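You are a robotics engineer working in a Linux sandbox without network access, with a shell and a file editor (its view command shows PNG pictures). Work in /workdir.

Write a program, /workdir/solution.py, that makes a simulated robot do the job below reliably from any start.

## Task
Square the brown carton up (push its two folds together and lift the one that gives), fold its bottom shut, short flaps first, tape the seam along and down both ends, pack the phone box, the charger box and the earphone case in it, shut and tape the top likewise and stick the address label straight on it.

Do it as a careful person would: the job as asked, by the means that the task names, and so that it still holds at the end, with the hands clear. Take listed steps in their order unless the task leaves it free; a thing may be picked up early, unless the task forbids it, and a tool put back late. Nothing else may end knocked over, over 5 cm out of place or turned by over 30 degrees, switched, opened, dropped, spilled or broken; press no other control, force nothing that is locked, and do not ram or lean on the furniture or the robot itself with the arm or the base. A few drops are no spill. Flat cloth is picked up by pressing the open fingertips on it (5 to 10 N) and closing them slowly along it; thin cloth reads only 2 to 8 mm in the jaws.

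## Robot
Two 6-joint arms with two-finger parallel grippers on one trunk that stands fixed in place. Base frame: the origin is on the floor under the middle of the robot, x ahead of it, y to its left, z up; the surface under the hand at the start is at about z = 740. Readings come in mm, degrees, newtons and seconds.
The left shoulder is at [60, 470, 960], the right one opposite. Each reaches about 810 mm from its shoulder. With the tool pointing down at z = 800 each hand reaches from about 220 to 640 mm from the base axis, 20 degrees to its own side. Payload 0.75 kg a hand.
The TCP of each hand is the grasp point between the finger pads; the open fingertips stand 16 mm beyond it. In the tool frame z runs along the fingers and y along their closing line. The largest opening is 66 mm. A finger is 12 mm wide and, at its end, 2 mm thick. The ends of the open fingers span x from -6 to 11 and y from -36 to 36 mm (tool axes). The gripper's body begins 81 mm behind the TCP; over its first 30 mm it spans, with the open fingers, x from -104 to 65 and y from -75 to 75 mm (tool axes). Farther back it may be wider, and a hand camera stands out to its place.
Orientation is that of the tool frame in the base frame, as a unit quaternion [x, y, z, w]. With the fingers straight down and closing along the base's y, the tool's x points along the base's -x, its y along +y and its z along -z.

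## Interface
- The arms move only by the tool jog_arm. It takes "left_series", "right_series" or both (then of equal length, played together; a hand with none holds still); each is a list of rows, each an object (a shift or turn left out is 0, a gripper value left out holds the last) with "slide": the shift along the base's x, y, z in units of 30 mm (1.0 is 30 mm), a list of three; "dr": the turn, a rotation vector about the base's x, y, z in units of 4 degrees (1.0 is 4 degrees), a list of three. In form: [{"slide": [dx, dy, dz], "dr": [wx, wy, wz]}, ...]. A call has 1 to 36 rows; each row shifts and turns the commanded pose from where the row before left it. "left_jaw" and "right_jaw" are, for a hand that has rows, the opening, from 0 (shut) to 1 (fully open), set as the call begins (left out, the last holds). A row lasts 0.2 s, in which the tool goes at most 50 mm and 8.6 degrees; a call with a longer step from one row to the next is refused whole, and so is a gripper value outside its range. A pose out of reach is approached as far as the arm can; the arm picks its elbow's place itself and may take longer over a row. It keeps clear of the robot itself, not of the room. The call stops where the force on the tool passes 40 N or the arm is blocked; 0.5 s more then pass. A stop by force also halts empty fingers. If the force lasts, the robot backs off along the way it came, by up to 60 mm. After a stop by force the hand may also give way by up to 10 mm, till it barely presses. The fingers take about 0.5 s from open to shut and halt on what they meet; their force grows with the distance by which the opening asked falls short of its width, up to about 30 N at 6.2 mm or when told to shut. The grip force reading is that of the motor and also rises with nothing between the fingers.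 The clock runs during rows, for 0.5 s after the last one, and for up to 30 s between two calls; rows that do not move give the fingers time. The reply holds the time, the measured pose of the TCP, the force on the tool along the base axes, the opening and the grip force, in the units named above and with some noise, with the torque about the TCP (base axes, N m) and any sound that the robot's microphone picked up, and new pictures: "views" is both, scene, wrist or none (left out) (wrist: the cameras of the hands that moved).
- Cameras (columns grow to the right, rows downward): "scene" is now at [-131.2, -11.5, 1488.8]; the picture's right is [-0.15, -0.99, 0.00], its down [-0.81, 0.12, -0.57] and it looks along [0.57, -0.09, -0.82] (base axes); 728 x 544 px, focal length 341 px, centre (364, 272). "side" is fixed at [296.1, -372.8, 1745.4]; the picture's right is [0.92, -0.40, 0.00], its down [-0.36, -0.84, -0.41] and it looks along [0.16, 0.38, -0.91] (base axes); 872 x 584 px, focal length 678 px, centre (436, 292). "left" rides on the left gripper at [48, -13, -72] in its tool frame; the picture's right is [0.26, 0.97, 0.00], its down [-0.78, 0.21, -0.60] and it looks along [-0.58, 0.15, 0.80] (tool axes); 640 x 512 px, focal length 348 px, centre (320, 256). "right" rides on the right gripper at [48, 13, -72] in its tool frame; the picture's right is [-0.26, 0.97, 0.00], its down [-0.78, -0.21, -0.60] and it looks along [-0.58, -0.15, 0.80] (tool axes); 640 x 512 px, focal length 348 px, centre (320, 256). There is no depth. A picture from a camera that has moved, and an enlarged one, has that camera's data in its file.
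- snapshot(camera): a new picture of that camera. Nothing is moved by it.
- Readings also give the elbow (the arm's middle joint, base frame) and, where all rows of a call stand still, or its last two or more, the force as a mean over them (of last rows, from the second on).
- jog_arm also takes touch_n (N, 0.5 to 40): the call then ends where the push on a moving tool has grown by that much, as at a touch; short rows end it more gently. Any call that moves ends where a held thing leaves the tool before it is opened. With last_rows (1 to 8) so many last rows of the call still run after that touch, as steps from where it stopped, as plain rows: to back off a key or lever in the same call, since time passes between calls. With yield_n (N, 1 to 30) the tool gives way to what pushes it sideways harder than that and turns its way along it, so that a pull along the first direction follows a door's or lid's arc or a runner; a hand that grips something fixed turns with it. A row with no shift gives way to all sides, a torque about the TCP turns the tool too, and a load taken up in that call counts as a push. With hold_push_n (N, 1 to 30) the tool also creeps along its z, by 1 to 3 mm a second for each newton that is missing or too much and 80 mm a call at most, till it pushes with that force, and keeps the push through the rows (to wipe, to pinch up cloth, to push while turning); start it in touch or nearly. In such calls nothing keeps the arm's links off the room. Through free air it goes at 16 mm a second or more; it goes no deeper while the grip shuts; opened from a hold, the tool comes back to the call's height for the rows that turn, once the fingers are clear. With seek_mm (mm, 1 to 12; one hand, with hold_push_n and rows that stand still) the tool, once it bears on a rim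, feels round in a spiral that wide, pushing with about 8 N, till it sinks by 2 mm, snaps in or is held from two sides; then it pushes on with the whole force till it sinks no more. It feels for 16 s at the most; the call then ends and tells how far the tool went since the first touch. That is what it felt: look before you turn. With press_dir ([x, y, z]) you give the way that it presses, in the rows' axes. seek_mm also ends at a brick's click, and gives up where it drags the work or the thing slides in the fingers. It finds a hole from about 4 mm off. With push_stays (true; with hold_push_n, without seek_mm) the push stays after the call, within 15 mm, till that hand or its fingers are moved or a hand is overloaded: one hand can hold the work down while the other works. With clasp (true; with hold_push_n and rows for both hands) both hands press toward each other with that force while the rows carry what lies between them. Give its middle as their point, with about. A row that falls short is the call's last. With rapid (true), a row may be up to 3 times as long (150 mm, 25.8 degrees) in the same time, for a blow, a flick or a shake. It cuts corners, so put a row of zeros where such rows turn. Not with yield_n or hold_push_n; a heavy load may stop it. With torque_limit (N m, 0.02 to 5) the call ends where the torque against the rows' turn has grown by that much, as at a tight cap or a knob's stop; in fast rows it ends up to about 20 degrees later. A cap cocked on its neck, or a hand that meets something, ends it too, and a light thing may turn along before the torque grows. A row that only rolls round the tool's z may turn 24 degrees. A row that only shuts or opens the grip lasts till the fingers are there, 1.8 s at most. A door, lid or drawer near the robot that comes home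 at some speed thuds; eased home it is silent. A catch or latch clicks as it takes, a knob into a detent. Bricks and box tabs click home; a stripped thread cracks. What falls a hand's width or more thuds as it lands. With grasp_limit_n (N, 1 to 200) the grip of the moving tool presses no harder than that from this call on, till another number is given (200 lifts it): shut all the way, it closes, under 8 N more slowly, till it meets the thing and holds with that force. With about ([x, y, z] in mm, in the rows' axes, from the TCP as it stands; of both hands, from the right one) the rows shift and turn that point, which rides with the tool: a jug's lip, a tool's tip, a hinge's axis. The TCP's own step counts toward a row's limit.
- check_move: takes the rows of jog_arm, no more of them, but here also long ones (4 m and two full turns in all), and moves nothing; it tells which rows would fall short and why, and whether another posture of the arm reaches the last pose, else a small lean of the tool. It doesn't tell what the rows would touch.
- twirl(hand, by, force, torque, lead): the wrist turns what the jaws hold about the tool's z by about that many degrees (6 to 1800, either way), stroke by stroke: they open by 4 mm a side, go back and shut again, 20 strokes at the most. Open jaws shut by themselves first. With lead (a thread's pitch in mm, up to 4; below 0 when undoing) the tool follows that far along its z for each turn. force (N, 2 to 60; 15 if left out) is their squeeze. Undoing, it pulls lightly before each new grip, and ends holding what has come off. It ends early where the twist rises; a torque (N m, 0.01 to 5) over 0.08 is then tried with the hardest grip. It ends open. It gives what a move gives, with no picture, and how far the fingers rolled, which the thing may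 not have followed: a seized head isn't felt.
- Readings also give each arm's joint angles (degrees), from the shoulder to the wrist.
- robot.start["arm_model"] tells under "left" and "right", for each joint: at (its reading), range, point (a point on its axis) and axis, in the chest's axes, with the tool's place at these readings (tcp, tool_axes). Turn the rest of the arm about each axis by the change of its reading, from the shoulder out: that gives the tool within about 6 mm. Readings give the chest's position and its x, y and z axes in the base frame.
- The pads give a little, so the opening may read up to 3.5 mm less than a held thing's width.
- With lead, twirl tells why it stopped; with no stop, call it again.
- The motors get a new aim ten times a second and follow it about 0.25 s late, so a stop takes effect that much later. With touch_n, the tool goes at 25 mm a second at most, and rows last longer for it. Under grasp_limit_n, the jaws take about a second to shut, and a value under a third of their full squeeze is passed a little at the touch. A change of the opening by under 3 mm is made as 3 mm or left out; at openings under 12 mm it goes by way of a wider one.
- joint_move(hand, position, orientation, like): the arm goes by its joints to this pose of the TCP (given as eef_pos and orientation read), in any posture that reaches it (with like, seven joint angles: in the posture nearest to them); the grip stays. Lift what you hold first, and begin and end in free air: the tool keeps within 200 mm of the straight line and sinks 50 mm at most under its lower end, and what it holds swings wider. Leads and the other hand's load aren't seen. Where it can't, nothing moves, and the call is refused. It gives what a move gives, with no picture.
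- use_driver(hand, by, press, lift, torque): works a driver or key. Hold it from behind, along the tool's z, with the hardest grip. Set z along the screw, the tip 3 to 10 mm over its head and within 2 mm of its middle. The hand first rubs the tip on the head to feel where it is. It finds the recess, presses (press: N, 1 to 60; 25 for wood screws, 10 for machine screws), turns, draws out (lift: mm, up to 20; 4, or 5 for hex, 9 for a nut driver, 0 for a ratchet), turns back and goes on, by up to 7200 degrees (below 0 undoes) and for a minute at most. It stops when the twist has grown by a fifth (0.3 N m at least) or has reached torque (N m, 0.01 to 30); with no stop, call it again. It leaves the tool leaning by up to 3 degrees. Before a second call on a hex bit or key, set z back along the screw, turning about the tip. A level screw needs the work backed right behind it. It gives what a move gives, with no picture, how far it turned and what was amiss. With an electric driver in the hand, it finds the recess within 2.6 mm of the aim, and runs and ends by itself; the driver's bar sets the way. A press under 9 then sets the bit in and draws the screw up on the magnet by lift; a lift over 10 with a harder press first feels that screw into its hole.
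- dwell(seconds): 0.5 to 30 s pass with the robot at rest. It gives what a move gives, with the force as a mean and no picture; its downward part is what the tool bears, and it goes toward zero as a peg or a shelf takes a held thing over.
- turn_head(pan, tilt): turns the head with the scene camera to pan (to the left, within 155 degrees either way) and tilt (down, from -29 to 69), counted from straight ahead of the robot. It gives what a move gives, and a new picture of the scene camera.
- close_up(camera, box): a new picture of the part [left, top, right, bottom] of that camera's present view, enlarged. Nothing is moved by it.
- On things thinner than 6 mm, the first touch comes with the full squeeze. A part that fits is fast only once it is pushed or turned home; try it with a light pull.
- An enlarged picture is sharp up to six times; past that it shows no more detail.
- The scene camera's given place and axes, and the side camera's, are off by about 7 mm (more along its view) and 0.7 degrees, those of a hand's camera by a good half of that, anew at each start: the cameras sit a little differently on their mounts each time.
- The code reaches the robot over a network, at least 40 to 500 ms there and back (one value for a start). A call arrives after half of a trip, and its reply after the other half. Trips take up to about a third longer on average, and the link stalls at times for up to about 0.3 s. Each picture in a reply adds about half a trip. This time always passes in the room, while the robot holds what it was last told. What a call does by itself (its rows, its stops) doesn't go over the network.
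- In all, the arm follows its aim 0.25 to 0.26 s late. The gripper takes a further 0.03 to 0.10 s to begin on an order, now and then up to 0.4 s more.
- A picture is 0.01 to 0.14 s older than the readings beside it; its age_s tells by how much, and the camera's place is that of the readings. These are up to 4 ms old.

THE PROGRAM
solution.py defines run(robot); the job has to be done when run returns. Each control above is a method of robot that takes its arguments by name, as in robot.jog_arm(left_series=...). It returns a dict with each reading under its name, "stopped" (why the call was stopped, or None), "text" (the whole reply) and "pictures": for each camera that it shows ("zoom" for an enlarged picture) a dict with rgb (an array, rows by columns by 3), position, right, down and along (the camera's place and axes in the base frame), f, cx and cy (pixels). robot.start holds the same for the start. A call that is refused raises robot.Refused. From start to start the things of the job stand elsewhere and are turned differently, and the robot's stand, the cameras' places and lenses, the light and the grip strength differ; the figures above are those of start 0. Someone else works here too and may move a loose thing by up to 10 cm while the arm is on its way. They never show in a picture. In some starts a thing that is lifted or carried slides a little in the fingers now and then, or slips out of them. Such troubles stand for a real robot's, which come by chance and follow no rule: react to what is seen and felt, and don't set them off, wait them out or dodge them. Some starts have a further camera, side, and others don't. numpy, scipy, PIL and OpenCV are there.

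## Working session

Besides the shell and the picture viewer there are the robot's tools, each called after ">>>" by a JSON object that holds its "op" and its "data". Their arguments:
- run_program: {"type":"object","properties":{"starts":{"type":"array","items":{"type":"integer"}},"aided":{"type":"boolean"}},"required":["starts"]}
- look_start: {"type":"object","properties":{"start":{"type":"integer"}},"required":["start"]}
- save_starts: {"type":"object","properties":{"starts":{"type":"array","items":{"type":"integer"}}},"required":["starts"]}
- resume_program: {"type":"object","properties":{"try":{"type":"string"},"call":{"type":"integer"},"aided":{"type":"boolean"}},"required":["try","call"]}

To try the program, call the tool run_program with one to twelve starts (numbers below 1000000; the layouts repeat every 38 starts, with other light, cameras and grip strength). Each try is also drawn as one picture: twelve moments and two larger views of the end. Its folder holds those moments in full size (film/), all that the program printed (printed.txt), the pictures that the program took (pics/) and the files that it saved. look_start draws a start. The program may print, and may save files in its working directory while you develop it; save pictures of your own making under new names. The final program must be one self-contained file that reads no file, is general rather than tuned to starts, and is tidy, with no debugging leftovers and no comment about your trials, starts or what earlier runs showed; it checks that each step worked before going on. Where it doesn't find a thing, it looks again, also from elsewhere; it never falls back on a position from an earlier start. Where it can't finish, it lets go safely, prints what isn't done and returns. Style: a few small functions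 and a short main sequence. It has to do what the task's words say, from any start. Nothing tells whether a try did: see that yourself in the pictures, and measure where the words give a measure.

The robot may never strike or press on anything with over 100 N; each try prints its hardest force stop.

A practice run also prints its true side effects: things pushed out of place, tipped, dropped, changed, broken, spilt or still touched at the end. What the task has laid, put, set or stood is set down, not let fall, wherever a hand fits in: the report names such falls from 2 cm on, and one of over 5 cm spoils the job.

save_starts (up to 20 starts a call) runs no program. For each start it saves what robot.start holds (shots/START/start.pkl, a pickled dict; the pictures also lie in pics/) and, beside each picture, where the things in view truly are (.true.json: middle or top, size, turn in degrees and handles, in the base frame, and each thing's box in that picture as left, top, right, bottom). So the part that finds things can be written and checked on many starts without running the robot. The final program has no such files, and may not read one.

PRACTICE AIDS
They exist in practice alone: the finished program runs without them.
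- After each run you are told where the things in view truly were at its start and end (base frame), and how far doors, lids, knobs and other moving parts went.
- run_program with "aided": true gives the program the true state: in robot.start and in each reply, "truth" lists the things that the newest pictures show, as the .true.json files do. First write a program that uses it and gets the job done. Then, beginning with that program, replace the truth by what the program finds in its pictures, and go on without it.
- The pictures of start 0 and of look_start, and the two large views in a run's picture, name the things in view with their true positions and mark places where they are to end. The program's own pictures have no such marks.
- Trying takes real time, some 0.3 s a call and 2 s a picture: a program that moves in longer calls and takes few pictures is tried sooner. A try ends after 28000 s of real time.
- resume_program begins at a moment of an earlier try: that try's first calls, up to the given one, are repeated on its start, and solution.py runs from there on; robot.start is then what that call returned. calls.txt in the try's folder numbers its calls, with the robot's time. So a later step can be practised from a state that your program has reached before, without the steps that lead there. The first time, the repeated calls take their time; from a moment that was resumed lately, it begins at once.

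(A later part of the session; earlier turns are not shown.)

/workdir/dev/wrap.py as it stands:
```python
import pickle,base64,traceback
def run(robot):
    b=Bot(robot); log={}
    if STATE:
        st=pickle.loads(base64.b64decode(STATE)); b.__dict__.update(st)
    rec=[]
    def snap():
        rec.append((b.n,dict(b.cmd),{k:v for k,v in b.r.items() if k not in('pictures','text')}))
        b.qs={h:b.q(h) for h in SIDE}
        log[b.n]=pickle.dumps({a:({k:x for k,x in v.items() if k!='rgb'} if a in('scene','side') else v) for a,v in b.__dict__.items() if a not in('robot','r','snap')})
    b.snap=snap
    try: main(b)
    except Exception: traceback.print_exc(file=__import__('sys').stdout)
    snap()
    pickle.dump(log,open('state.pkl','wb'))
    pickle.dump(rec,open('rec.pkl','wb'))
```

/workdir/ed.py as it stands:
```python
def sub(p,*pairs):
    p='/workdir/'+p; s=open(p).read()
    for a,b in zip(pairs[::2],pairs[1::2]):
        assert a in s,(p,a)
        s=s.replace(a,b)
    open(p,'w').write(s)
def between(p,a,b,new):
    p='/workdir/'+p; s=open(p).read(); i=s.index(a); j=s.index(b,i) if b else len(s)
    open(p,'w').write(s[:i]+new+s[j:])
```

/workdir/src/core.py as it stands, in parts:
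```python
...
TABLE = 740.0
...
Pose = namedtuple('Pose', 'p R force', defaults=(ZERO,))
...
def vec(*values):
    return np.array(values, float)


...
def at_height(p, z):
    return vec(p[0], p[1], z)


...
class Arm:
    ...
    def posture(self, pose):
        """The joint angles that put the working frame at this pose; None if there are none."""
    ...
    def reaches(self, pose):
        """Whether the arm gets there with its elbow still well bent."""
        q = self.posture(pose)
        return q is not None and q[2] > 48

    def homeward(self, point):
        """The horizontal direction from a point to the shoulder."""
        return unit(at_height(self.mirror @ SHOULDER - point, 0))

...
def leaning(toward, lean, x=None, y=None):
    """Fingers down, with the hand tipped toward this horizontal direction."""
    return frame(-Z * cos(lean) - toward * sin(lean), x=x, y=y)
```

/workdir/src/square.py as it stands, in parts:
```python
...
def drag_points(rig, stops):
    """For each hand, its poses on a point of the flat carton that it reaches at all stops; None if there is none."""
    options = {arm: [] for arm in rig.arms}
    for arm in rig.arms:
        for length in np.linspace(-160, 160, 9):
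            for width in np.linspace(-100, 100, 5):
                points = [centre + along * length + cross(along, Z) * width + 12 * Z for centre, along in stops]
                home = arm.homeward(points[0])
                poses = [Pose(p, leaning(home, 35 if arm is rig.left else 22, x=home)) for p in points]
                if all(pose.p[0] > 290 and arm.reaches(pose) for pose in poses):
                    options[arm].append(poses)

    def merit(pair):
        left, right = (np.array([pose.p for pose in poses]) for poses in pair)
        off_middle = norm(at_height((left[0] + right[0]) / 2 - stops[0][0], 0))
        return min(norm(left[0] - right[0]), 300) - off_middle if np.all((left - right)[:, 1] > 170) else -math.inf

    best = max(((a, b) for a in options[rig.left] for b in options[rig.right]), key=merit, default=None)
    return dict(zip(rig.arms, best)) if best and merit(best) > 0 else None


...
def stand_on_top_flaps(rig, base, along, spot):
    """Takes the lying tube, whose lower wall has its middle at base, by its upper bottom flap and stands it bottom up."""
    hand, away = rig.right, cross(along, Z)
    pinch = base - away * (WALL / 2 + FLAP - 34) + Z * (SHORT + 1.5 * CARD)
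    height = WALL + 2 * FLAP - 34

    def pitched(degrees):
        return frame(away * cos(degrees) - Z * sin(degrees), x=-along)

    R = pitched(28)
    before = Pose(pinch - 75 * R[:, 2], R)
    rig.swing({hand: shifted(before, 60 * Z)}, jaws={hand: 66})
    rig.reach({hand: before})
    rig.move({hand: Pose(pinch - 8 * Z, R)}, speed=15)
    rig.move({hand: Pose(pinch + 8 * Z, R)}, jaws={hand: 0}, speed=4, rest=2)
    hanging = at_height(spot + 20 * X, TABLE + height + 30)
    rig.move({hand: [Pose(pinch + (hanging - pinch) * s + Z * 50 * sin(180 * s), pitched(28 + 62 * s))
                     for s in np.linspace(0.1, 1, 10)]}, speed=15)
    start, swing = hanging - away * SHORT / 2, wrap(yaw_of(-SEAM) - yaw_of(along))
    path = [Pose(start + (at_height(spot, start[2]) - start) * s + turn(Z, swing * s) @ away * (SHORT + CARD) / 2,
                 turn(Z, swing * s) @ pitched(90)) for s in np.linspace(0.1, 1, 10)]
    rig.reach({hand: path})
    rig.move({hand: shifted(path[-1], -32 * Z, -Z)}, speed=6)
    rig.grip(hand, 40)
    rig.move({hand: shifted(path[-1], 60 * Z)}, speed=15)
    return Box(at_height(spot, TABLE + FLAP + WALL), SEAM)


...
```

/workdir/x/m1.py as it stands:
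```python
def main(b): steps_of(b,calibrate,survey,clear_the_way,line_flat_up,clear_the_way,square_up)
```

```bash
cd /workdir && cat src/goods.py && cat x/util.py x/wrap.py x/fake.py mk.py dry.py
```

```text
# ---------------------------------------------------------------- goods

FLOOR, OVER_FLAPS = TABLE + 7, TABLE + 220
# Where each good goes in the carton: how far along the seam, how far beyond it, and at what height it comes to rest.
STOWAGE = {'phone box': (-26, 34, FLOOR), 'charger box': (-18, -37, FLOOR), 'earphone case': (-5, 30, FLOOR + 34)}
# A hand with its fingers either side of a good, tipped by lean toward the good's length and by slant about it.
Grip = namedtuple('Grip', 'arm good lean slant', defaults=(0,))


def gap(thing, others):
    """The least room on the table between a thing, which may be at many places, and others."""
    rooms = []
    for other in others:
        axes = np.array([way for along in (thing.along, other.along) for way in (along, cross(Z, along))])
        extents = np.abs(axes @ axes.T) @ vec(*thing.size[:2], *other.size[:2]) / 2
        rooms.append((np.abs((thing.centre - other.centre) @ axes.T) - extents).max(-1))
    return np.min(rooms, axis=0)


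def aspects(good):
    """A good as it lies for a hand that comes from either end, or from either side if the jaws span its length."""
    length, width, height = good.size
    turned = Thing(good.centre, cross(Z, good.along), (width, length, height))
    return [aspect._replace(along=aspect.along * way) for aspect in [good, turned][:1 + (length < 60)] for way in (1, -1)]


def pose_for(grip):
    good, lean = grip.good, grip.lean
    height = max(6 + lean / 8 + abs(grip.slant) / 2, good.size[2] - 18)
    return Pose(at_height(good.centre, TABLE + height), turn(good.along, grip.slant) @ leaning(good.along, lean, x=good.along))


def usable(grip, others):
    low = pose_for(grip)
    poses, opening = (low, shifted(low, 50 * Z)), min(66, grip.good.size[1] + 16)
    return all(map(grip.arm.reaches, poses)) and all(grip.arm.clearance(pose, others, opening) > 3 for pose in poses)


def grips_on(rig, good, others, leans=(20, 28, 10, 38, 45), slants=(0, 10, -10, 16, -16)):
    """The ways to grip a good where it lies, the handiest first."""
    options = (Grip(arm, aspect, lean, slant) for slant in slants if good.size[1] < 55 or not slant
               for lean in leans for aspect in aspects(good) for arm in rig.arms if aspect.along @ arm.homeward(good.centre) > -0.4)
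    return (grip for grip in options if usable(grip, others))


def as_seen(grip, good):
    """The same grip on a good that lies a little otherwise."""
    return grip._replace(good=max(aspects(good), key=lambda aspect: aspect.along @ grip.good.along))


def take(rig, name, grip):
    """Picks a good up and gives the grip it is held with; None, with the good found anew, if it was not where it had been."""
    arm, width = grip.arm, grip.good.size[1]
    rig.retire(rig.arms[arm is rig.left])
    rig.swing({arm: arm.raised(shifted(pose_for(grip), 45 * grip.good.along), 100)}, jaws={arm: width + 18})
    for height in (50, 25):
        if not confirm(rig, arm, name, *rig.scene.goods[name][:2]):
            break
        grip = as_seen(grip, rig.scene.goods[name])
        rig.reach({arm: shifted(pose_for(grip), height * Z)}, speed=15)
    else:
        pose = pose_for(grip)
        rig.move({arm: shifted(pose, 7 * Z)}, speed=6)
        if arm.lag()[2] > -7:
            rig.move({arm: pose}, speed=6)
            rig.grip(arm, 0, grasp_limit_n=18)
            if abs(arm.width + 1.5 - width) < 6:
                del rig.scene.goods[name]
                rig.move({arm: shifted(pose, 50 * Z)}, speed=15)
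                return grip
            rig.grip(arm, 66, grasp_limit_n=200)
    rig.move({arm: arm.raised(arm.target, 70)})
    rig.retire(arm)
    find(rig, name, grip.good.centre)
    return None


def put_down(rig, name, grip):
    arm, pose = grip.arm, pose_for(grip)
    rig.move({arm: arm.raised(arm.target, 50)})
    rig.swing({arm: arm.raised(pose, 100)})
    rig.reach({arm: shifted(pose, 25 * Z)})
    rig.move({arm: shifted(pose, -2 * Z)}, speed=8)
    rig.grip(arm, grip.good.size[1] + 14, grasp_limit_n=200)
    rig.move({arm: [shifted(pose, 50 * Z), arm.raised(pose, 120)]})
    rig.retire(arm)
    find(rig, name, grip.good.centre)


def stow(rig, grip, box, name):
    """Lowers the held good into the carton, with the hand slanted so that it fits between the flaps."""
    arm, source, width = grip.arm, pose_for(grip), grip.good.size[1]
    t, (along, aside, floor) = box.along, STOWAGE[name]

    def pose(part, height):
        slant = -0.43 * aside * part
        p = at_height(box.top, height + source.p[2] - TABLE + width / 2 * abs(sin(slant)))
        return Pose(p + t * ramp(part, 0.3, -15, 1, along) + cross(t, Z) * aside * part, turn(t, slant) @ leaning(t, 28, x=t))

    inside = [pose(0.3, box.top[2] + 20), pose(0.5, box.top[2] - 16), pose(1, max(floor + 10, FLOOR + 46)), pose(1, floor - 2)]
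    above = arm.raised(inside[0], OVER_FLAPS - inside[0].p[2])
    rig.move({arm: arm.raised(source, OVER_FLAPS - source.p[2])})
    rig.swing({arm: above})
    rig.reach({arm: inside[0]}, speed=15); psee(rig,'0',name,box,arm)
    rig.move({arm: inside[1:]}, speed=8); psee(rig,'in',name,box,arm)
    rig.grip(arm, width + 8, grasp_limit_n=200)
    rig.move({arm: inside[-2::-1] + [above]}, speed=12); psee(rig,'out',name,box,arm)


def with_spread_flaps(centre, along):
    return Thing(at_height(centre, TABLE), along, (LONG + 10, SHORT + 80, WALL + FLAP + 4))


def zones_in_use(scene):
    """Where the carton and the hands will be before the goods are packed."""
    flat, goal = scene.carton, flat_goal(scene)
    sweep = [Thing(flat.centre + (goal - flat.centre) * s, turn(Z, wrap(90 - yaw_of(flat.along)) * s) @ flat.along, flat.size)
             for s in np.linspace(0.2, 1, 5)]
    return sweep + [Thing(goal, Y, (400, 260)), Thing(goal + 215 * Y, Y, (90, 50)), Thing(work_spot(scene) + 15 * SEAM, SEAM, (290, 190))]


class Clearing:
    """Plans how to shift the goods out of the carton's way, to places from which they can be packed."""

    def __init__(self, rig, scene):
        self.rig, self.scene = rig, scene
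        self.in_use, self.box = zones_in_use(scene), with_spread_flaps(packing_spot(scene), SEAM)
        self.spots = np.array([(x, y, TABLE) for x in scene.edge + np.arange(30, 350, 10) for y in np.arange(-400, scene.mat, 10)
                               if norm((x, -abs(y)) - SHOULDER[:2]) < 610])
        self.bounds = [Thing(vec(scene.edge - 500, 0, TABLE), X, (1000, 4000)), Thing(vec(0, scene.mat + 520, TABLE), X, (4000, 1000))]

    def packable(self, name, goods, leans=(28, 20, 38)):
        later = [goods[other] for other in list(STOWAGE)[list(STOWAGE).index(name) + 1:]]
        return any(grips_on(self.rig, goods[name], later + self.scene.feeder + [self.box], leans, (0,)))

    def untidiness(self, goods):
        return sum(2 if gap(good, self.in_use) < -2 else not self.packable(name, goods) for name, good in goods.items())

    def shifts(self, name, goods):
        """Grips to take a good with and to put it down with: at the nearest free place, the foremost and the hindmost."""
        good, others = goods[name], [goods[other] for other in goods if other != name] + self.scene.feeder
        sources = list(islice(grips_on(self.rig, good, others + [self.scene.carton]), 8))
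        places = []
        for along in (good.along, X, Y, level(45), level(135)):
            anywhere = Thing(self.spots, along, good.size)
            free = (gap(anywhere, self.in_use + self.bounds + [self.scene.carton]) > 7) & (gap(anywhere, others) > 15)
            places += [Thing(spot, along, good.size) for spot in self.spots[free]]
        for order in (lambda p: norm(p - good.centre), lambda p: p[0] - p[1] / 4, lambda p: -p[0] - p[1]):
            options = ((source, Grip(source.arm, aspect, source.lean), place)
                       for place in sorted(places if sources else [], key=lambda place: order(place.centre))
                       if self.packable(name, {**goods, name: place}, (28, 20))
                       for source in sources for aspect in aspects(place) if aspect.size == source.good.size)
            yield from islice((option for option in options if usable(option[1], others + [self.scene.carton])), 1)

    def plan(self):
        """The fewest shifts, as (name, grip to take, grip to put down), that leave the goods as tidy as can be."""
        trials = [([], self.scene.goods)]
        best, least = [], math.inf
        for moves, goods in trials:
            untidiness = self.untidiness(goods)
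            if untidiness < least:
                best, least = moves, untidiness
            if not least:
                break
            for name in [name for name in goods if all(name != move[0] for move in moves)]:
                trials += [(moves + [(name, source, goal)], {**goods, name: place}) for source, goal, place in self.shifts(name, goods)]
        return best


def clear_the_way(rig):
    for _ in range(8):
        moves = Clearing(rig, rig.scene).plan()
        if not moves:
            break
        name, source, goal = moves[0]
        if take(rig, name, source):
            put_down(rig, name, goal)
from scipy.optimize import least_squares
import pickle,base64,traceback,sys,io,time
DEV=[]
def tv(x): return np.array(x,float)
def fmt(x):
    if isinstance(x,(np.ndarray,tuple,list)): return '['+' '.join(fmt(v) for v in x)+']'
    return str(round(x)) if isinstance(x,(float,np.floating)) else str(x)
def pr(*a): print(' '.join(map(fmt,a)))
def true_flat(b):
    w=b.T['back wall']; a=level(yaw_of(w['axis'])-90)
    return at_height(tv(w['centre'])+a*75,TABLE),a
def true_box(b):
    c=b.T['brown carton']; f=tv(c['centre']); t=level(c['yaw']); th=b.T['left wall']['now']
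    w=cross(Z,t); s=np.sign((tv(b.T['back wall']['centre'])-f)@w)
    m=f+s*w*76.6*sin(th)+t*75*cos(th)
    if t@(b.scene.box.along if b.scene.box else vec(-.3,1,0))<0: t=-t
    return at_height(m,TABLE),t,cross(Z,t)
def true_flaps(b):
    c,t,w=true_box(b); end='bottom' if b.T['left bottom flap']['pivot'][2]>b.T['left top flap']['pivot'][2] else 'top'
    F=[b.T[f'{h} {end} flap'] for h in('left','right','front','back') if f'{h} {end} flap' in b.T]
    return [max(F,key=lambda f:unit(at_height(tv(f['pivot'])-c,0))@d)['now'] for d in(t,w,-t,-w)]
def flaps(b,tag='',*a):
    if 'DRY' in globals() or not b.T: return
    c,t,w=true_box(b); pr(' ',b.n,tag,true_flaps(b),'th',b.T['left wall']['now'],(c+b.gauge)[:2],yaw_of(t),*[x for a in b.arms if a.pose.p[2]<1000 for x in(a.name[0],np.c_[t,w,Z].T@a.lag(),norm(b.F(a)))])
TN={'label':'address label','tape gun':'blue tape gun'}
def true_thing(T,k):
    t=T[TN.get(k,k)]; L,W,H=t['size']; return Thing(at_height(t['centre'],TABLE),level(t['yaw']+90*(W>L)),SIZES.get(k))
def true_scene(T):
    class B: pass
    B.T=T; lead=T.get('yellow test lead',{'centre':[325,386]})['centre']; s=Scene(); s.edge,s.mat=max(235,lead[0]-90),lead[1]-121
    s.goods={k:true_thing(T,k) for k in STOWAGE}; s.label=true_thing(T,'label'); s.carton=Thing(*true_flat(B),(370,248,12))
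    g=T.get('blue tape gun',{'centre':[470,-500,769],'yaw':0}); G=turn(Z,g['yaw']); s.gun=Pose(tv(g['centre'])+G@vec(141.5,-50.5,0),G)
    return s
def true_gun(b,G0):
    t=b.T['blue tape gun']; c=tv(t['centre']); h=tv(t['handles'][0])
    def res(w):
        G=Rotation.from_rotvec(w).as_matrix()@G0; hz=math.hypot(G[0,0],G[1,0])
        return np.r_[c+G@vec(-93.8,-16.9,0)-h,2*(math.degrees(math.acos(np.clip(G[2,2],-1,1)))-t['tilt']),2*hz*wrap(yaw_of(G[:,0])-t['yaw']),w*10]
    G=Rotation.from_rotvec(least_squares(res,np.zeros(3)).x).as_matrix()@G0
    return Pose(c+G@vec(141.5,-50.5,0)+b.gauge,G)
def gsee(b,tag,box,end=None):
    if 'DRY' in globals() or not b.T: return
    h=b.right; g=true_gun(b,h.pose.R); t=box.along; B=np.c_[t,cross(Z,t),Z]; c,t2,_=true_box(b); c=c+b.gauge
    pr(' ',b.n,tag,'r',B.T@(g.p-at_height(c,box.top[2]+2)),'al',yaw_of((-g.R[2,0],-g.R[:,0]@t)),'e',B.T@(g.p-h.pose.p),'lag',B.T@h.lag(),'box',(B.T@(c-box.top))[:2],' '.join(b.dev.pop('news',[])))
def fsee(b,tag):
    if 'DRY' in globals() or not b.T: return
    c=b.T['brown carton']; pr(' ',b.n,tag,tv(c['centre']),c['yaw'],c['tilt'],*[x for a in b.arms for x in (a.name[0],a.lag(),b.F(a),a.width)])
def psee(b,tag,name,box,arm):
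    if 'DRY' in globals() or not b.T: return
    g=b.T[name]; c,t,w=true_box(b); B=np.c_[t,-w,Z]
    pr(' ',b.n,tag,name[:5],B.T@(tv(g['centre'])-c+TABLE*Z),'tilt',g['tilt'],'box',(B.T@(c+b.gauge-box.top))[:2],true_flaps(b),'lag',B.T@arm.lag(),arm.width)
def lsee(b,tag,zoom=True):
    if 'DRY' in globals() or not b.T: return
    t=b.T['address label']; L=b.left
    pr(' ',b.n,tag,tv(t['centre'])+b.gauge,t['yaw'],t['tilt'],t['foot_top_z'],'tip',L.pose.p,'lag',L.lag(),L.width,*b.dev.pop('news',[]))
def pack(v):
    s=v.shot; return dict(s.picture,rgb=cv2.imencode('.png',v.rgb)[1],cam=s.camera.name,joints=s.joints,width=s.width,limbs=s.limbs)
def keep(b,tag,views,**k):
    if 'DRY' not in globals(): pickle.dump(dict(k,views=[pack(v) for v in views],T=dict(b.T),gauge=b.gauge,errors={c.name:c.errors for c in(b.head,b.left.camera,b.right.camera)}),open(f'v{b.n:03d}_{tag}.pkl','wb'))
def hook(f):
    name=f.__name__[1:]; old=globals()[name]; globals()[name]=lambda *a,**k:f(old,*a,**k)
if 'DRY' not in globals():
    @hook
    def _refine(old,views,*a,**k):
        m=old(views,*a,**k); b=DEV[0]
        if b.last is None or b.last[0] is not views or m.score>b.last[1].score or len(m.values)==8: b.last=views,m
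        return m
    def thing_err(b,k):
        s=b.scene; t=s.label if k=='label' else s.goods.get(k) or Thing(s.gun.p-s.gun.R@vec(141.5,-50.5,0),s.gun.R[:,0],0)
        if TN.get(k,k) not in b.T: return ''
        g=true_thing(b.T,k); e=at_height(t.centre-g.centre,0)
        if k=='phone box' and not b.gauge.any(): b.gauge=e; pr('gauge',e)
        return np.r_[(e-b.gauge)[:2],wrap(yaw_of(t.along)-yaw_of(g.along),180)]
    @hook
    def _find(old,b,k,near=None):
        try: old(b,k,near)
        except Trouble: keep(b,k[:4],b.last[0]); raise
        e=thing_err(b,k); vs,m=b.last
        if len(e) and abs(e).max()>4 or len(vs)>1 or m.score<SURE[k]+.06: pr(b.n,'find',k,e,m.score*100,len(vs)); keep(b,k[:4],vs)
    @hook
    def _confirm(old,b,arm,k,*a):
        r=old(b,arm,k,*a); pr(b.n,'confirm',k[:4],arm.name[0],r,thing_err(b,k),b.last[1].score*100); keep(b,'c'+k[:4],b.last[0],args=a); return r
    @hook
    def _find_flat(old,b):
        f=old(b); pr(b.n,'flat',f.centre[:2],yaw_of(f.along),b.last[1].score*100,*(['e',(f.centre-true_flat(b)[0]-b.gauge)[:2],wrap(yaw_of(f.along)-yaw_of(true_flat(b)[1]))] if b.T else [])); return f
    @hook
    def _find_tube(old,b,flat):
        try: r=old(b,flat)
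        finally: keep(b,'tube',b.last[0],args=(flat,))
        c=b.T.get('brown carton'); pr(b.n,'tube',r[0][:2],yaw_of(r[1]),r[2],b.last[1].score*100,*(['true',(c['centre']+b.gauge)[:2],c['yaw']+180,b.T['left wall']['now']] if c else [])); return r
    @hook
    def _match_box(old,views,box,*a,**k):
        m=old(views,box,*a,**k); b=DEV[0]; v=m.values; keep(b,'box',views,args=(box,*a)); e=[]
        if b.T: c,t,w=true_box(b); e=['e',(v[:2]-(c+b.gauge)[:2]),wrap(v[2]-yaw_of(t)),'th',b.T['left wall']['now'],v[4:]-true_flaps(b)]
        pr(b.n,'box',v[:2],v[2],v[3],v[4:],m.score*100,*e); return m
def steps_of(b,*fs):
    for f in fs:
        if 'DRY' not in globals(): print(f'== {b.n} {f.__name__} {b.r["time"]:.0f}s')
        f(b)
np.set_printoptions(precision=1,suppress=True,linewidth=220)
class DevRig(Rig):
    def __init__(s,robot):
        s.T={}; s.n=0; s.log={}; s.rec=[]; s.dev={}; s.gauge=ZERO; s.last=None
        Rig.__init__(s,robot)
    def read(s,r):
        if 'left_width' in r: s.r={k:v for k,v in r.items() if k not in('pictures','truth')}
        for t in r.get('truth') or []: s.T[t['name'].replace('brown carton ','')]=t
        for l in r['text'].split('\n'):
            if l.startswith('heard'): s.dev.setdefault('news',[]).append(l[7:])
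            if l.startswith('heard') and 'rip' not in l or 'out of reach' in l: print('TEXT',s.n,l[:200])
        if r.get('stopped'): print('STOP',s.n,r['stopped'][:110])
        return Rig.read(s,r)
    def snap(s):
        f=io.BytesIO(); Pk(f).dump({a:v for a,v in s.__dict__.items() if a not in('robot','log','rec','last')}); s.log[s.n]=f.getvalue()
    def call(s,c,**k):
        if c!='jog_arm': s.snap()
        s.n+=1; r=Rig.call(s,c,**k)
        s.rec.append((s.n,[(a.goal,a.joints,a.aim,a.force,a.way,a.leads) for a in s.arms]))
        return r
    def play(s,*a,**k):
        s.snap(); Rig.play(s,*a,**k)
    def F(s,a): return vec(*s.r[a.name+'_wrist_force'])
    def show(s,tag='',*arms):
        if 'DRY' not in globals(): pr(' ',s.n,tag,*[x for a in arms or s.arms for x in(a.name[0],a.pose.p,'lag',a.lag(),s.F(a),a.width)])
    def zoom(s,P,h): 
        if 'DRY' not in globals(): look_at(s,s.head,P,h)
class Pk(pickle.Pickler):
    def persistent_id(s,o): return o.shape if isinstance(o,np.ndarray) and o.ndim==3 and o.size>1e5 else None
class Unp(pickle.Unpickler):
    def persistent_load(s,shape): return np.broadcast_to(np.uint8(0),shape)
    def find_class(s,m,n): return globals()[n] if m.split('.')[0] not in('numpy','builtins','collections','copyreg') else super().find_class(m,n)
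def run(robot):
    import types
    sys.modules.setdefault(Arm.__module__,types.ModuleType(Arm.__module__))
    for k,v in list(globals().items()):
        if isinstance(v,type) and v.__module__==Arm.__module__: setattr(sys.modules[Arm.__module__],k,v)
    b=DevRig(robot); DEV[:]=[b]
    if STATE: b.__dict__.update(Unp(io.BytesIO(base64.b64decode(STATE))).load())
    try: main(b)
    except Exception as e:
        if 'DRY' in globals(): raise
        print('FAIL',b.n,repr(e),' < '.join(f'{f.name}:{f.lineno}' for f in traceback.extract_tb(e.__traceback__)[:0:-1] if f.name not in('<lambda>','play','call','steps_of'))); b.show('end')
    if 'DRY' not in globals(): b.snap(); pickle.dump(b.log,open('state.pkl','wb')); pickle.dump(b.rec,open('rec.pkl','wb'))
W={}
def stub(f): G[f.__name__[1:]]=f
@stub
def _calibrate(b): pass
@stub
def _survey(b): b.retire(); b.scene=W['scene']
@stub
def _find(b,k,near=None):
    if k in W: b.scene.note(k,(*W[k].centre[:2],yaw_of(W[k].along)+90*(W[k].size[0]<W[k].size[1])))
@stub
def _confirm(*a): return True
@hook
def _put_down(old,b,k,grip): W[k]=grip.good; old(b,k,grip)
@hook
def _drag_points(old,b,stops): W['flat']=stops[-1]; return old(b,stops)
@stub
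def _find_flat(b):
    if 'flat' in W: b.scene.carton=Thing(*W['flat'],(370,248,12))
    return b.scene.carton
@stub
def _find_tube(b,flat): return flat.centre+flat.along*75,flat.along,92
@stub
def _find_box(b,box,*a,**k): b.scene.note_box(box); return box
#!/usr/bin/env python3
# mk.py [run:call] experiment.py : all of src/ + x/util.py + experiment + harness
import sys,pickle,base64,glob,py_compile,os
os.chdir('/workdir'); a=sys.argv[1:]; st=''
if ':' in a[0]:
    r,c=a.pop(0).split(':'); r,_,s=r.partition('_'); d=glob.glob(f'runs/{int(r):03d}_start{s or "*"}')[0]
    log=pickle.load(open(d+'/state.pkl','rb')); c=int(c) if c else max(log)
    st=base64.b64encode(log[c]).decode(); print(d,c)
src=[f'src/{n}.py' for n in open('src/ORDER').read().split()]
open('solution.py','w').write(''.join(open(f).read()+'\n' for f in src+['x/util.py']+a)+f'STATE={st!r}\n'+open('x/wrap.py').read())
py_compile.compile('solution.py',doraise=True)
os.system('python3 dry.py')
#!/usr/bin/env python3
"""kinematic dry run of solution.py (ideal arms, ideal perception): dry.py [layouts]"""
import sys,io,contextlib,pickle,os,traceback
os.chdir('/workdir'); sys.path.insert(0,'.'); from tab import truth
G={'__name__':'sol','DRY':True}; exec(compile(open('solution.py').read(),'solution.py','exec'),G); globals().update({k:v for k,v in G.items() if k[0]!='_'})
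exec(open('x/fake.py').read())
play=Rig.play; warn={}
def fake(s,tracks,jaws=None,**k):
    for arm,t in tracks.items():
        Q=np.array([q for q,f in t])
        if Q[:,4].min()<11 or Q[:,2].min()<44 or abs(Q[:,[3,5]]).max()>163:
            f=sys._getframe()
            while f.f_code.co_name in('fake','play','move','swing','reach','grip','settle','feel','retire','go','roll'): f=f.f_back
            warn.setdefault(f'{arm.name[0]} {f.f_code.co_name}',f'{Q[:,2].min():.0f}/{Q[:,4].min():.0f}/{abs(Q[:,[3,5]]).max():.0f}')
    play(s,tracks,jaws,**k)
    for arm in s.arms: arm.joints=arm.goal
    for arm,w in (jaws or {}).items():
        arm.width=min(w,66); f=sys._getframe()
        while f and f.f_code.co_name not in('take','take_gun','take_label'): f=f.f_back
        if f and not w: arm.width=f.f_locals.get('width',21 if 'gun' in f.f_code.co_name else 0)
Rig.play=fake
for n in map(int,sys.argv[1:] or [25]):
    d=pickle.load(open(f'shots/{n}/start.pkl','rb')); T={k.replace('brown carton ',''):v for k,v in truth(n).items()}; warn.clear()
    if 'back wall' not in T: c=T['brown carton']; T['back wall']={'axis':level(c['yaw']-90),'centre':tv(c['centre'])+150*level(c['yaw'])}
    W.clear(); W['scene']=true_scene(T)
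    class Fake:
        class Refused(Exception): pass
        start=d
        def __getattr__(s,n): return lambda **k: dict(stopped=None,text='',pictures=dict(d['pictures'],zoom=d['pictures']['scene']))
    try: run(Fake()); r='ok'
    except Exception as e: r=repr(e)+' '+' < '.join(f'{f.name}:{f.lineno}' for f in traceback.extract_tb(e.__traceback__)[:2:-1] if f.name not in('<lambda>','steps_of'))
    print('dry',n,r,DEV[0].n,*[f'({k} {v})' for k,v in warn.items()],flush=True)
```

```bash
cd /workdir && cat src/flaps.py src/tape.py src/flip.py src/label.py
```

```text
# ---------------------------------------------------------------- flaps

SPREAD = -30    # how the long flaps stand while the carton is packed


def hinge_of(box, outward):
    """The middle of the hinge of the flap on this side."""
    if abs(outward @ box.along) > 0.7:
        return box.top + outward * (LONG + CARD) / 2 - 4 * Z
    return box.top + outward * (SHORT + CARD) / 2


def pinching(box, outward, angle, radius, shift, R):
    """A hand round a flap that is folded in by angle; it is shifted along the hinge, and lies as R at the upright flap."""
    tilt = turn(cross(outward, Z), angle)
    return Pose(hinge_of(box, outward) + shift + tilt @ Z * radius, tilt @ R)


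def on_flap(box, outward, angle, radius, R, gap=0.0, moment=0.0):
    """Fingertips on the outside of a flap that is folded in by angle, bearing on it with this moment."""
    normal = Z * sin(angle) + outward * cos(angle)
    clear = CARD / 2 + 6 * abs(R[:, 0] @ normal) + gap
    return Pose(hinge_of(box, outward) + (Z * cos(angle) - outward * sin(angle)) * radius + normal * clear, R, -normal * moment / radius)


def flap_grip(rig, box, side, angle, radius=44):
    """A hand round the flap on one side (degrees from the seam), as {arm: pose}."""
    arm, way, shift, lean = (rig.left, 0, 72, 38) if side % 180 else (rig.right, 90, -33, 25)
    toward = turn(Z, way) @ box.along
    return {arm: pinching(box, turn(Z, side) @ box.along, angle, radius, toward * shift, leaning(toward, lean, x=toward))}


def bend_flap(rig, box, goal, side, start, end):
    """Pinches a flap, draws the carton to its goal and bends the flap in.

    A fresh crease is so stiff that a push would only skew or shift the carton.
    """
    (arm, above), = flap_grip(rig, box, side, start, 115).items()
    rig.swing({arm: above}, jaws={arm: 60})
    rig.reach(flap_grip(rig, box, side, start), speed=15)
    rig.grip(arm, 0)
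    rig.move(in_step([flap_grip(rig, goal, side, angle) for angle in np.linspace(start, end, 5)]), speed=12, rest=3); flaps(rig,'bent',END)


def release_flap(rig, box, side, angle):
    (arm, sprung), = flap_grip(rig, box, side, angle).items()
    rig.move({arm: sprung}, speed=15)
    rig.grip(arm, 30)
    rig.move(in_step([flap_grip(rig, box, side, angle, 100), flap_grip(rig, box, side, 15, 125)])); flaps(rig,'free',END)


def break_crease(rig, box, goal, side):
    bend = 50 if side % 180 else 58
    bend_flap(rig, box, goal, side, 0, bend)
    release_flap(rig, goal, side, bend / 2)


def on_short_flap(box, arm, angle, radius, **bearing):
    outward = box.along * arm.side
    return on_flap(box, outward, angle, radius, leaning(outward, ramp(angle, 60, 19 + 5 * arm.side, 135, 14), x=box.along), **bearing)


def fold_short_flaps(rig, box, depths):
    """Folds both short flaps in at once, and creases them past level, to these angles, so that they stay down."""
    def hands(angle, radius, **bearing):
        return {arm: on_short_flap(box, arm, min(angle, depth), radius, **bearing) for arm, depth in zip(rig.arms, depths)}

    rig.swing({arm: arm.raised(pose, 45) for arm, pose in hands(0, 55, gap=15).items()}, jaws={rig.left: 66, rig.right: 66})
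    rig.reach(hands(0, 55, gap=15))
    rig.move(in_step([hands(angle, 55, moment=3.2 * (angle - 15)) for angle in (15, 40, 65, 90)]), speed=12, rest=2)
    rig.move(in_step([hands(65, 55), hands(40, 55, gap=6)]), speed=15)
    rig.reach(hands(40, 32, gap=6), jaws={rig.left: 0, rig.right: 0}, rest=2)
    rig.move(in_step([hands(angle, 32, moment=3.2 * (angle - 40)) for angle in (65, 90, 115, max(depths))]), speed=12); flaps(rig,'deep',END)
    rig.wait(25)
    rig.move(in_step([hands(110, 32), hands(70, 32), hands(45, 32, gap=30)]), speed=15); flaps(rig,'free',END)


def on_long_flap(box, arm, angle, rest=None, gap=0.0):
    """Shut fingers on the long flap of this hand, pushing against the spring of a crease that rests at rest."""
    outward = cross(box.along, Z) * arm.side
    toward = unit(outward + box.along * arm.side)
    moment = 0.0 if rest is None else min(5 * (angle - rest + 5), 350)
    return on_flap(box, outward, angle, 52, leaning(toward, 55, x=toward), gap, moment)


def fold_long_flaps(rig, box, arms, rest):
    """Folds in the long flaps of these hands, and leaves the hands pressing on them."""
    def hands(angle, **bearing):
        return {arm: on_long_flap(box, arm, angle, **bearing) for arm in arms}

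    rig.swing(hands(rest - 25, gap=35), jaws={arm: 0 for arm in arms})
    rig.reach(hands(rest - 15, gap=10)); flaps(rig,'ready',END)
    for a in np.arange(90,rest+5,-25)[::-1]:
        rig.move(in_step([hands(x,rest=rest) for x in (a-12,a)]), speed=12); flaps(rig,a,END)


def shut_packed(rig, box):
    """Folds the long flaps one by one: the goods leave the right short flap too high for them unless it is held down."""
    left, right = rig.arms

    def holding(angle, gap=0.0):
        return {right: shifted(on_short_flap(box, right, angle, 45, gap=gap), cross(Z, box.along) * 30)}

    rig.reach(holding(70, gap=15))
    rig.move(holding(100), speed=10); flaps(rig,'held',END)
    bend_flap(rig, box, box, 270, SPREAD, 55)
    release_flap(rig, box, 270, 25)
    fold_long_flaps(rig, box, [left], 25)
    rig.move({left: left.target._replace(force=-11 * Z)})
    rig.move(holding(70, gap=90)); flaps(rig,'let go',END)
    fold_long_flaps(rig, box, [right], SPREAD)


def across_seam(box, height=0.0, force=0.0):
    """The left hand's open fingers on both long flaps."""
    return Pose(box.top + box.along * 75 + Z * (height + 6), leaning(box.along, 45, x=box.along), -force * Z)


def hold_shut(rig, box):
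    """Lets the left hand take both long flaps over, which frees the right one."""
    left, right = rig.arms
    rig.wait(20)
    rig.move({left: [on_long_flap(box, left, angle, gap=gap) for angle, gap in ((70, 0), (50, 5), (60, 50))]}, speed=15); flaps(rig,'left off',END)
    rig.swing({left: across_seam(box, 80)}, jaws={left: 66})
    rig.reach({left: across_seam(box, 60)})
    rig.move({left: [across_seam(box, 0, 4), across_seam(box, 0, 15)]}, speed=10); flaps(rig,'across',END)
    rig.move({right: [on_long_flap(box, right, 90), on_long_flap(box, right, 70, gap=70)]}); flaps(rig,'right off',END)


def between(box, goal, part):
    return Box(box.top + (goal.top - box.top) * part, turn(Z, wrap(yaw_of(goal.along) - yaw_of(box.along)) * part) @ box.along)


def spread_long_flaps(rig, box, goal):
    """Draws the open carton to its goal and bends both long flaps out, to make room for a hand."""
    left, right = rig.arms

    def pose(arm, where, angle=0, radius=44):
        toward = where.along * arm.side
        return pinching(where, cross(toward, Z), angle, radius, toward * 25, leaning(toward, 25, x=where.along))

    rig.swing({right: pose(right, box, 0, 115)}, jaws={right: 60})
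    rig.reach({right: pose(right, box)}, speed=15)
    rig.grip(right, 0)
    rig.reach({right: [pose(right, between(box, goal, part)) for part in np.linspace(0.1, 1, 10)]}, speed=12); flaps(rig,'drawn',END)
    rig.swing({left: pose(left, goal, 0, 115)}, jaws={left: 60})
    rig.reach({left: pose(left, goal)}, speed=15)
    rig.grip(left, 0); flaps(rig,'both',END)
    rig.move({arm: [pose(arm, goal, angle) for angle in np.linspace(-10, -62, 5)] for arm in rig.arms}, speed=12, rest=10); flaps(rig,'bent',END)
    rig.move({arm: pose(arm, goal, -30) for arm in rig.arms}, speed=15)
    rig.move({arm: pose(arm, goal, -30) for arm in rig.arms}, jaws={left: 30, right: 30}, rest=3)
    rig.move({arm: [pose(arm, goal, -30, 100), pose(arm, goal, -15, 135)] for arm in rig.arms}); flaps(rig,'free',END)
# ---------------------------------------------------------------- taping

GUN_WEIGHT, ROLLER, LEG, PRESS = 5.0, 12.0, 52.0, 6.0
END_WALL = LONG / 2 + CARD + ROLLER


def gun_grip(arm, gun):
    """The fingertips round the handle of the lying gun, rolled as far as it takes to keep the wrist off its limits."""
    for roll in (0, 4, 8, 12):
        R = turn(gun.R[:, 0], roll) @ frame(gun.R[:, 0] * sin(35) - Z * cos(35), y=-gun.R[:, 1])
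        grip = Pose(gun.p + gun.R @ (GUN_HANDLE + 35 * X) - 3 * Z + R @ FINGERTIPS.p, R)
        postures = [arm.posture(shifted(grip, up * Z)) for up in (0, 70)]
        if all(q is not None and abs(q[3]) < 145 and q[4] > 13 for q in postures):
            break
    return grip


def take_gun(rig, gun):
    hand, grip = rig.right, gun_grip(rig.right, gun)
    rig.swing({hand: shifted(grip, 40 * Z - 110 * grip.R[:, 2])}, jaws={hand: 66})
    rig.reach({hand: shifted(grip, -70 * grip.R[:, 2])})
    rig.reach({hand: grip}, speed=15)
    rig.grip(hand, 0)
    tcp = hand.tcp(hand.joints)
    hand.work, hand.load = Pose(tcp.R.T @ (gun.p - tcp.p), tcp.R.T @ gun.R), GUN_WEIGHT
    rig.move({hand: shifted(hand.target, 70 * Z)}, speed=10)
    return grip


def return_gun(rig, gun, grip):
    hand = rig.right
    rig.swing({hand: shifted(gun, 230 * Z)})
    hand.work = FINGERTIPS
    rig.reach({hand: shifted(grip, 45 * Z)})
    rig.move({hand: grip}, speed=8)
    hand.load = 0.0
    rig.move({hand: grip}, rest=2); rig.show('gun down',hand)
    rig.grip(hand, 66)
    rig.move({hand: [shifted(grip, -70 * grip.R[:, 2]), shifted(grip, 80 * Z - 110 * grip.R[:, 2])]})


def beside_seam(box, height=0.0, force=0.0):
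    """The left hand's shut fingers on the far long flap, clear of the gun."""
    far = cross(box.along, Z)
    toward = unit(far + 0.7 * box.along)
    return Pose(box.top + far * 52 + box.along * 20 + Z * (height + 6), leaning(toward, 45, x=toward), -force * Z)


class Stroke:
    """The roller's run over a carton: up one end wall, along the seam and down the other."""

    def __init__(self, rig, box):
        self.rig, self.box = rig, box
        self.axes = np.c_[box.along, cross(Z, box.along), Z]
        self.origin = box.top + Z * CARD / 2
        self.aside = 0.0

    def pose(self, along, up, tilt, ahead=0.0, down=0.0):
        """The roller this far along the seam and above the shut flaps, the handle tilted forward, pressing."""
        R = self.axes @ frame(Y, x=-Z * cos(tilt) - X * sin(tilt))
        return Pose(self.origin + self.axes @ vec(along, self.aside, up), R, self.axes @ vec(ahead, 0, -down))

    def place(self):
        """Where the roller is: along the seam, across it and above the flaps."""
        return (self.rig.right.pose.p - self.origin) @ self.axes

    def go(self, *stops):
        self.rig.move({self.rig.right: [self.pose(*stop) for stop in stops]}, speed=10); gsee(self.rig,np.round(stops[-1]),self.box,END)

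    def roll(self, along):
        """Rolls on along the top; the roller runs where it points, so it is steered back to the seam."""
        self.aside = float(np.clip(self.aside - 0.7 * self.place()[1], -18, 18))
        self.go((along, ROLLER, ramp(along, -95, -12, -50, 5, 20, 15, 100, 42), 1, PRESS))

    def climb(self):
        """Lays the first leg and brings the roller over the edge onto the seam."""
        self.rig.reach({self.rig.right: self.pose(-END_WALL - 15, -LEG, -48)})
        self.go((-END_WALL, -LEG, -48), (-END_WALL, -LEG, -48, PRESS))
        self.origin = self.origin + self.box.along * (self.place()[0] + END_WALL)
        self.go((-END_WALL, -8, -45, PRESS))
        self.go((-END_WALL, 6, -42, 3), (-END_WALL + 4, 19, -35, 2), (-98, 19, -20, 1))
        self.go((-95, ROLLER, -12, 1, PRESS))
        for along in (-70, -45, -20, 5):
            self.roll(along)

    def finish(self):
        """Rolls on till the roller drops over the far edge, lays the second leg and cuts the tape."""
        for along in (30, 55, 80):
            self.roll(along)
        self.origin = self.origin + Z * (self.place()[2] - ROLLER)
        for along in range(95, 170, 6):
            self.roll(along)
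            if self.place()[2] < ROLLER - 7:
                break
        wall, self.aside = self.place()[0] + 2, 0.0
        self.go((wall + 3, -5, 50, 1, 1), (wall + 3, -20, 58))
        self.rig.settle(self.rig.right, within=3); gsee(self.rig,'settled',self.box,END)
        self.go((wall, -22, 58, -3, 1))
        self.go((wall, -24, 58, -PRESS, 2))
        wall = self.place()[0]
        self.go((wall, -40, 58, -PRESS, 2))
        self.go((wall, -LEG - 12, 58, -PRESS, 2))
        self.rig.heard.clear()
        for tilt in range(48, 20, -4):
            self.go((wall, -LEG - 12, tilt, -PRESS))
            if 'snap' in self.rig.heard:
                break
        self.go((wall + 10, -LEG - 12, tilt), (wall + 30, -LEG, tilt), (wall + 35, 70, 30))


def tape_seam(rig, box, gun):
    """Tapes the seam that the left hand holds shut, and lays the gun back."""
    left, right = rig.arms
    stroke = Stroke(rig, box)
    grip = take_gun(rig, gun); calib_gun(rig)
    rig.move({right: shifted(right.target, 150 * Z)}); calib_gun(rig)
    rig.swing({right: stroke.pose(-190, 30, -30)}); calib_gun(rig)
    for st in ((-150,40,-48),(-150,40,-10)):
        rig.reach({right: stroke.pose(*st)}); calib_gun(rig); rig.call('snapshot',camera='left'); rig.call('snapshot',camera='scene'); rig.zoom(box.top-box.along*150+100*Z,200)
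    rig.reach({right: [stroke.pose(-165, 30, -48), stroke.pose(-165, -LEG, -48)]}); calib_gun(rig)
    stroke.climb()
    rig.move({left: [across_seam(box), across_seam(box, 40)]})
    rig.swing({left: beside_seam(box, 40)}, jaws={left: 0})
    rig.move({left: [beside_seam(box, 0, 3), beside_seam(box, 0, 14)]}, speed=12)
    stroke.finish()
    rig.move({left: [beside_seam(box), beside_seam(box, 80)]})
    rig.retire(left)
    return_gun(rig, gun, grip)
# ---------------------------------------------------------------- turning over

FORK = 44.0     # the opening with which a hand takes an upright edge of the carton


def turn_over(rig, box):
    """Takes the carton by two opposite upright edges, rolls it over their diagonal and sets it down at spot."""
    far = cross(box.along, Z)
    corner, bisector = box.along * (LONG / 2 + CARD) + far * (SHORT / 2 + CARD), unit(box.along + far)
    start, end = box.top - 58 * Z, at_height(box.top, TABLE + 60)

    def hands(centre, part, force=0.0, out=0.0):
        R = turn(corner, -180 * part)
        pitch = ramp(part, 0, 28, 1, -35)
        return {arm: Pose(centre + R @ (corner - bisector * (FORK / 2 - out)) * arm.side,
                          R @ frame(-unit(corner) * arm.side * cos(pitch) - Z * sin(pitch), x=Z), -R @ unit(corner) * arm.side * force)
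                for arm in rig.arms}

    high = [at_height(start + (end - start) * part, TABLE + 225) for part in np.linspace(0, 1, 13)]
    roll = in_step([hands(centre, part, 7) for centre, part in zip(high, np.linspace(0, 1, 13))])
    rig.swing(hands(start + 40 * Z, 0, out=60), jaws={arm: FORK for arm in rig.arms})
    rig.reach(hands(start, 0, out=15)); rig.show('near')
    rig.move(in_step([hands(start, 0), hands(start, 0, 7)]), speed=6, rest=2); fsee(rig,'clasp')
    rig.move(hands(high[0], 0, 7), speed=12); fsee(rig,'up')
    for k in range(4):
        rig.move(in_step([hands(centre, part, 7) for centre, part in list(zip(high, np.linspace(0, 1, 13)))[1+3*k:4+3*k]]), speed=12); fsee(rig,k)
    rig.move(hands(end + 20 * Z, 1, 7), speed=12); fsee(rig,'low')
    rig.move(hands(end - 4 * Z, 1, 7), speed=6); fsee(rig,'down')
    rig.move(in_step([hands(end, 1), hands(end + 5 * Z, 1, out=45), hands(end + 120 * Z, 1, out=70)]), speed=12); fsee(rig,'free')
# ---------------------------------------------------------------- label

LABEL, BITE = (114.0, 76.0), 14.0       # the label's size, and how far onto it the fingertips go
# The left hand on the label's near end: which way up it is, and how far it is swung round in the label's plane.
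Pinch = namedtuple('Pinch', 'roll swing')


def on_label(pinch, point, along, slope):
    """The fingertips at a point of the label, whose end they hold bent up by slope."""
    across = cross(Z, along)
    return Pose(point, turn(across, slope) @ turn(Z, pinch.swing) @ frame(along, x=across * pinch.roll))


def peeling(pinch, label, slope):
    """The left hand's poses before the label's free end, round it, and having drawn the label off."""
    at = on_label(pinch, label.centre + Z * label.size[2] - label.along * (LABEL[0] / 2 - BITE), label.along, slope)
    return shifted(at, -26 * label.along), at, shifted(at, -30 * label.along + 40 * Z), shifted(at, -35 * label.along + 120 * Z)


def label_place(box):
    return box.top + Z * CARD / 2 + cross(Z, box.along) * 22


def laying(pinch, box, height=0.0, back=0.0):
    slope = math.degrees(math.asin(min(0.7, 0.42 / cos(pinch.swing))))
    return on_label(pinch, label_place(box) + box.along * (LABEL[0] / 2 - BITE + back) + Z * height, -box.along, slope)


def choose_pinch(rig, label, box):
    """The flattest way to take the label that keeps the hand off the carton and serves to lay it, too."""
    arm = rig.left

    def easy(pose):
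        q = arm.posture(pose)
        return q is not None and q[2] > 48 and q[4] > 14 and np.abs(q[[3, 5]]).max() < 162

    options = [(Pinch(roll, swing), slope) for roll in (1, -1) for swing in range(-60, 31, 10) for slope in range(20, 61, 5)]
    for pinch, slope in sorted(options, key=lambda option: option[1] + 0.4 * abs(option[0].swing)):
        poses = peeling(pinch, label, slope)
        if (all(map(easy, poses + (laying(pinch, box), laying(pinch, box, 90, 40))))
                and min(arm.clearance(pose, rig.obstacles, 30) for pose in poses) > 12):
            return pinch, slope
    raise Trouble('the label is out of reach')


def take_label(rig, label, box):
    hand = rig.left
    pinch, slope = choose_pinch(rig, label, box); print(pinch, slope)
    before, at, *off = peeling(pinch, label, slope)
    rig.swing({hand: shifted(before, 70 * Z)}, jaws={hand: 36})
    rig.reach({hand: before}); rig.call('snapshot',camera='left')
    rig.reach({hand: at}, speed=10); lsee(rig,'at',0); rig.call('snapshot',camera='left')
    rig.grip(hand, 0); lsee(rig,'shut',0); rig.call('snapshot',camera='left')
    rig.move({hand: off[0]}, speed=6); lsee(rig,'pull',0); rig.call('snapshot',camera='left')
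    rig.move({hand: off[1]}, speed=10); lsee(rig,'off',0); rig.call('snapshot',camera='left')
    return pinch


def smoothing(box, along, aside=0.0, height=0.0, force=0.0):
    """The right hand's fingertips on the label."""
    return Pose(label_place(box) + box.along * along + cross(Z, box.along) * aside + Z * (height + 2),
                leaning(-box.along, 25, x=-box.along), -force * Z)


def stick_label(rig, pinch, box):
    left, right = rig.arms
    rig.swing({left: laying(pinch, box, 100)})
    rig.reach({left: laying(pinch, box, 75)}); lsee(rig,'over'); rig.call('snapshot',camera='left')
    rig.move({left: laying(pinch, box, 50, 10)}, speed=8); lsee(rig,'50',0)
    rig.move({left: laying(pinch, box, 30, 4)}, speed=8); lsee(rig,'30',0); rig.call('snapshot',camera='left')
    rig.move({left: laying(pinch, box, 10, 1)}, speed=8); lsee(rig,'10'); rig.call('snapshot',camera='left')
    rig.swing({right: smoothing(box, -45, 0, 60)}, jaws={right: 30})
    rig.reach({right: smoothing(box, -45, 0, 20)})
    rig.move({right: [smoothing(box, -45, 0, 0, 2), smoothing(box, -45, 0, 0, 7)]}, speed=8); lsee(rig,'pressed',0)
    rig.move({right: smoothing(box, 5, 0, 0, 7)}, speed=8); lsee(rig,'wiped')
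    rig.move({left: laying(pinch, box, 16, 1)}, jaws={left: 14}, rest=3); lsee(rig,'open',0); rig.call('snapshot',camera='left')
    rig.move({left: laying(pinch, box, 18, 45)}, speed=6); lsee(rig,'out'); rig.call('snapshot',camera='left')
    rig.move({left: laying(pinch, box, 100, 60)})
    rig.move({right: smoothing(box, 52, 0, 0, 7)}, speed=8); lsee(rig,'wiped',0)
    rig.move({right: [smoothing(box, 52), smoothing(box, 52, 0, 80)]})
    rig.retire(); lsee(rig,'done',0); rig.zoom(box.top,140); rig.zoom(box.top,140,'side')
```

```bash
cd /workdir && cat ed.py && python3 - <<'E'
from ed import *
sub('src/core.py','''        """Whether the arm gets there with its elbow still well bent."""
        q = self.posture(pose)
        return q is not None and q[2] > 48''','''        """Whether the arm gets there with its elbow well bent and its wrist off its limits."""
        q = self.posture(pose)
        return q is not None and q[2] > 48 and q[4] > 13 and np.abs(q[[3, 5]]).max() < 162''')
between('src/square.py','                home = arm.homeward(points[0])','    def merit(pair)','''                home = arm.homeward(points[0])
                paths = ([Pose(p, leaning(home, lean, x=home)) for p in points] for lean in (12, 25, 36, 47) if all(p[0] > 290 for p in points))
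                options[arm] += islice((path for path in paths if all(map(arm.reaches, path))), 1)

''')
sub('src/square.py','hanging = at_height(spot + 20 * X, TABLE + height + 30)','hanging = vec(392, -110, TABLE + height + 30)')
E
sed -n 26,50p src/square.py; ./mk.py x/m1.py && time ./dry.py $(seq 0 37)
```

```text
def sub(p,*pairs):
    p='/workdir/'+p; s=open(p).read()
    for a,b in zip(pairs[::2],pairs[1::2]):
        assert a in s,(p,a)
        s=s.replace(a,b)
    open(p,'w').write(s)
def between(p,a,b,new):
    p='/workdir/'+p; s=open(p).read(); i=s.index(a); j=s.index(b,i) if b else len(s)
    open(p,'w').write(s[:i]+new+s[j:])
def in_step(moments):
    """A list of {arm: pose} as {arm: list of poses}."""
    return {arm: [moment[arm] for moment in moments] for arm in moments[0]}


def drag_points(rig, stops):
    """For each hand, its poses on a point of the flat carton that it reaches at all stops; None if there is none."""
    options = {arm: [] for arm in rig.arms}
    for arm in rig.arms:
        for length in np.linspace(-160, 160, 9):
            for width in np.linspace(-100, 100, 5):
                points = [centre + along * length + cross(along, Z) * width + 12 * Z for centre, along in stops]
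                home = arm.homeward(points[0])
                paths = ([Pose(p, leaning(home, lean, x=home)) for p in points] for lean in (12, 25, 36, 47) if all(p[0] > 290 for p in points))
                options[arm] += islice((path for path in paths if all(map(arm.reaches, path))), 1)

    def merit(pair):
        left, right = (np.array([pose.p for pose in poses]) for poses in pair)
        off_middle = norm(at_height((left[0] + right[0]) / 2 - stops[0][0], 0))
        return min(norm(left[0] - right[0]), 300) - off_middle if np.all((left - right)[:, 1] > 170) else -math.inf

    best = max(((a, b) for a in options[rig.left] for b in options[rig.right]), key=merit, default=None)
    return dict(zip(rig.arms, best)) if best and merit(best) > 0 else None


dry 25 ok 70 (l drag_flat 41/74/12)
dry 0 ok 70
dry 1 ok 56 (l drag_flat 42/74/12)
dry 2 ok 56
dry 3 ok 70
dry 4 ok 42
dry 5 ok 56
dry 6 ok 70
dry 7 ok 42
dry 8 Trouble('the flat carton is out of reach') drag_flat:1028 < line_flat_up:1109 43
dry 9 ok 42 (l drag_flat 43/73/12)
dry 10 ok 42
dry 11 ok 56 (l drag_flat 43/73/12)
dry 12 ok 70
dry 13 ok 56
dry 14 ok 70
dry 15 ok 56
dry 16 ok 56
dry 17 ok 56
dry 18 ok 56
dry 19 ok 56
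dry 20 ok 56
dry 21 ok 70
dry 22 ok 70
dry 23 ok 42
dry 24 ok 70
dry 25 ok 70 (l drag_flat 41/74/12)
dry 26 ok 62
dry 27 ok 70
dry 28 ok 70
dry 29 ok 70
dry 30 ok 70 (l drag_flat 41/74/12)
dry 31 ok 42
dry 32 ok 56
dry 33 ok 42
dry 34 ok 84
dry 35 ok 90
dry 36 ok 70
dry 37 ok 76
real	1m55.956s
user	1m55.969s
sys	0m0.124s
```

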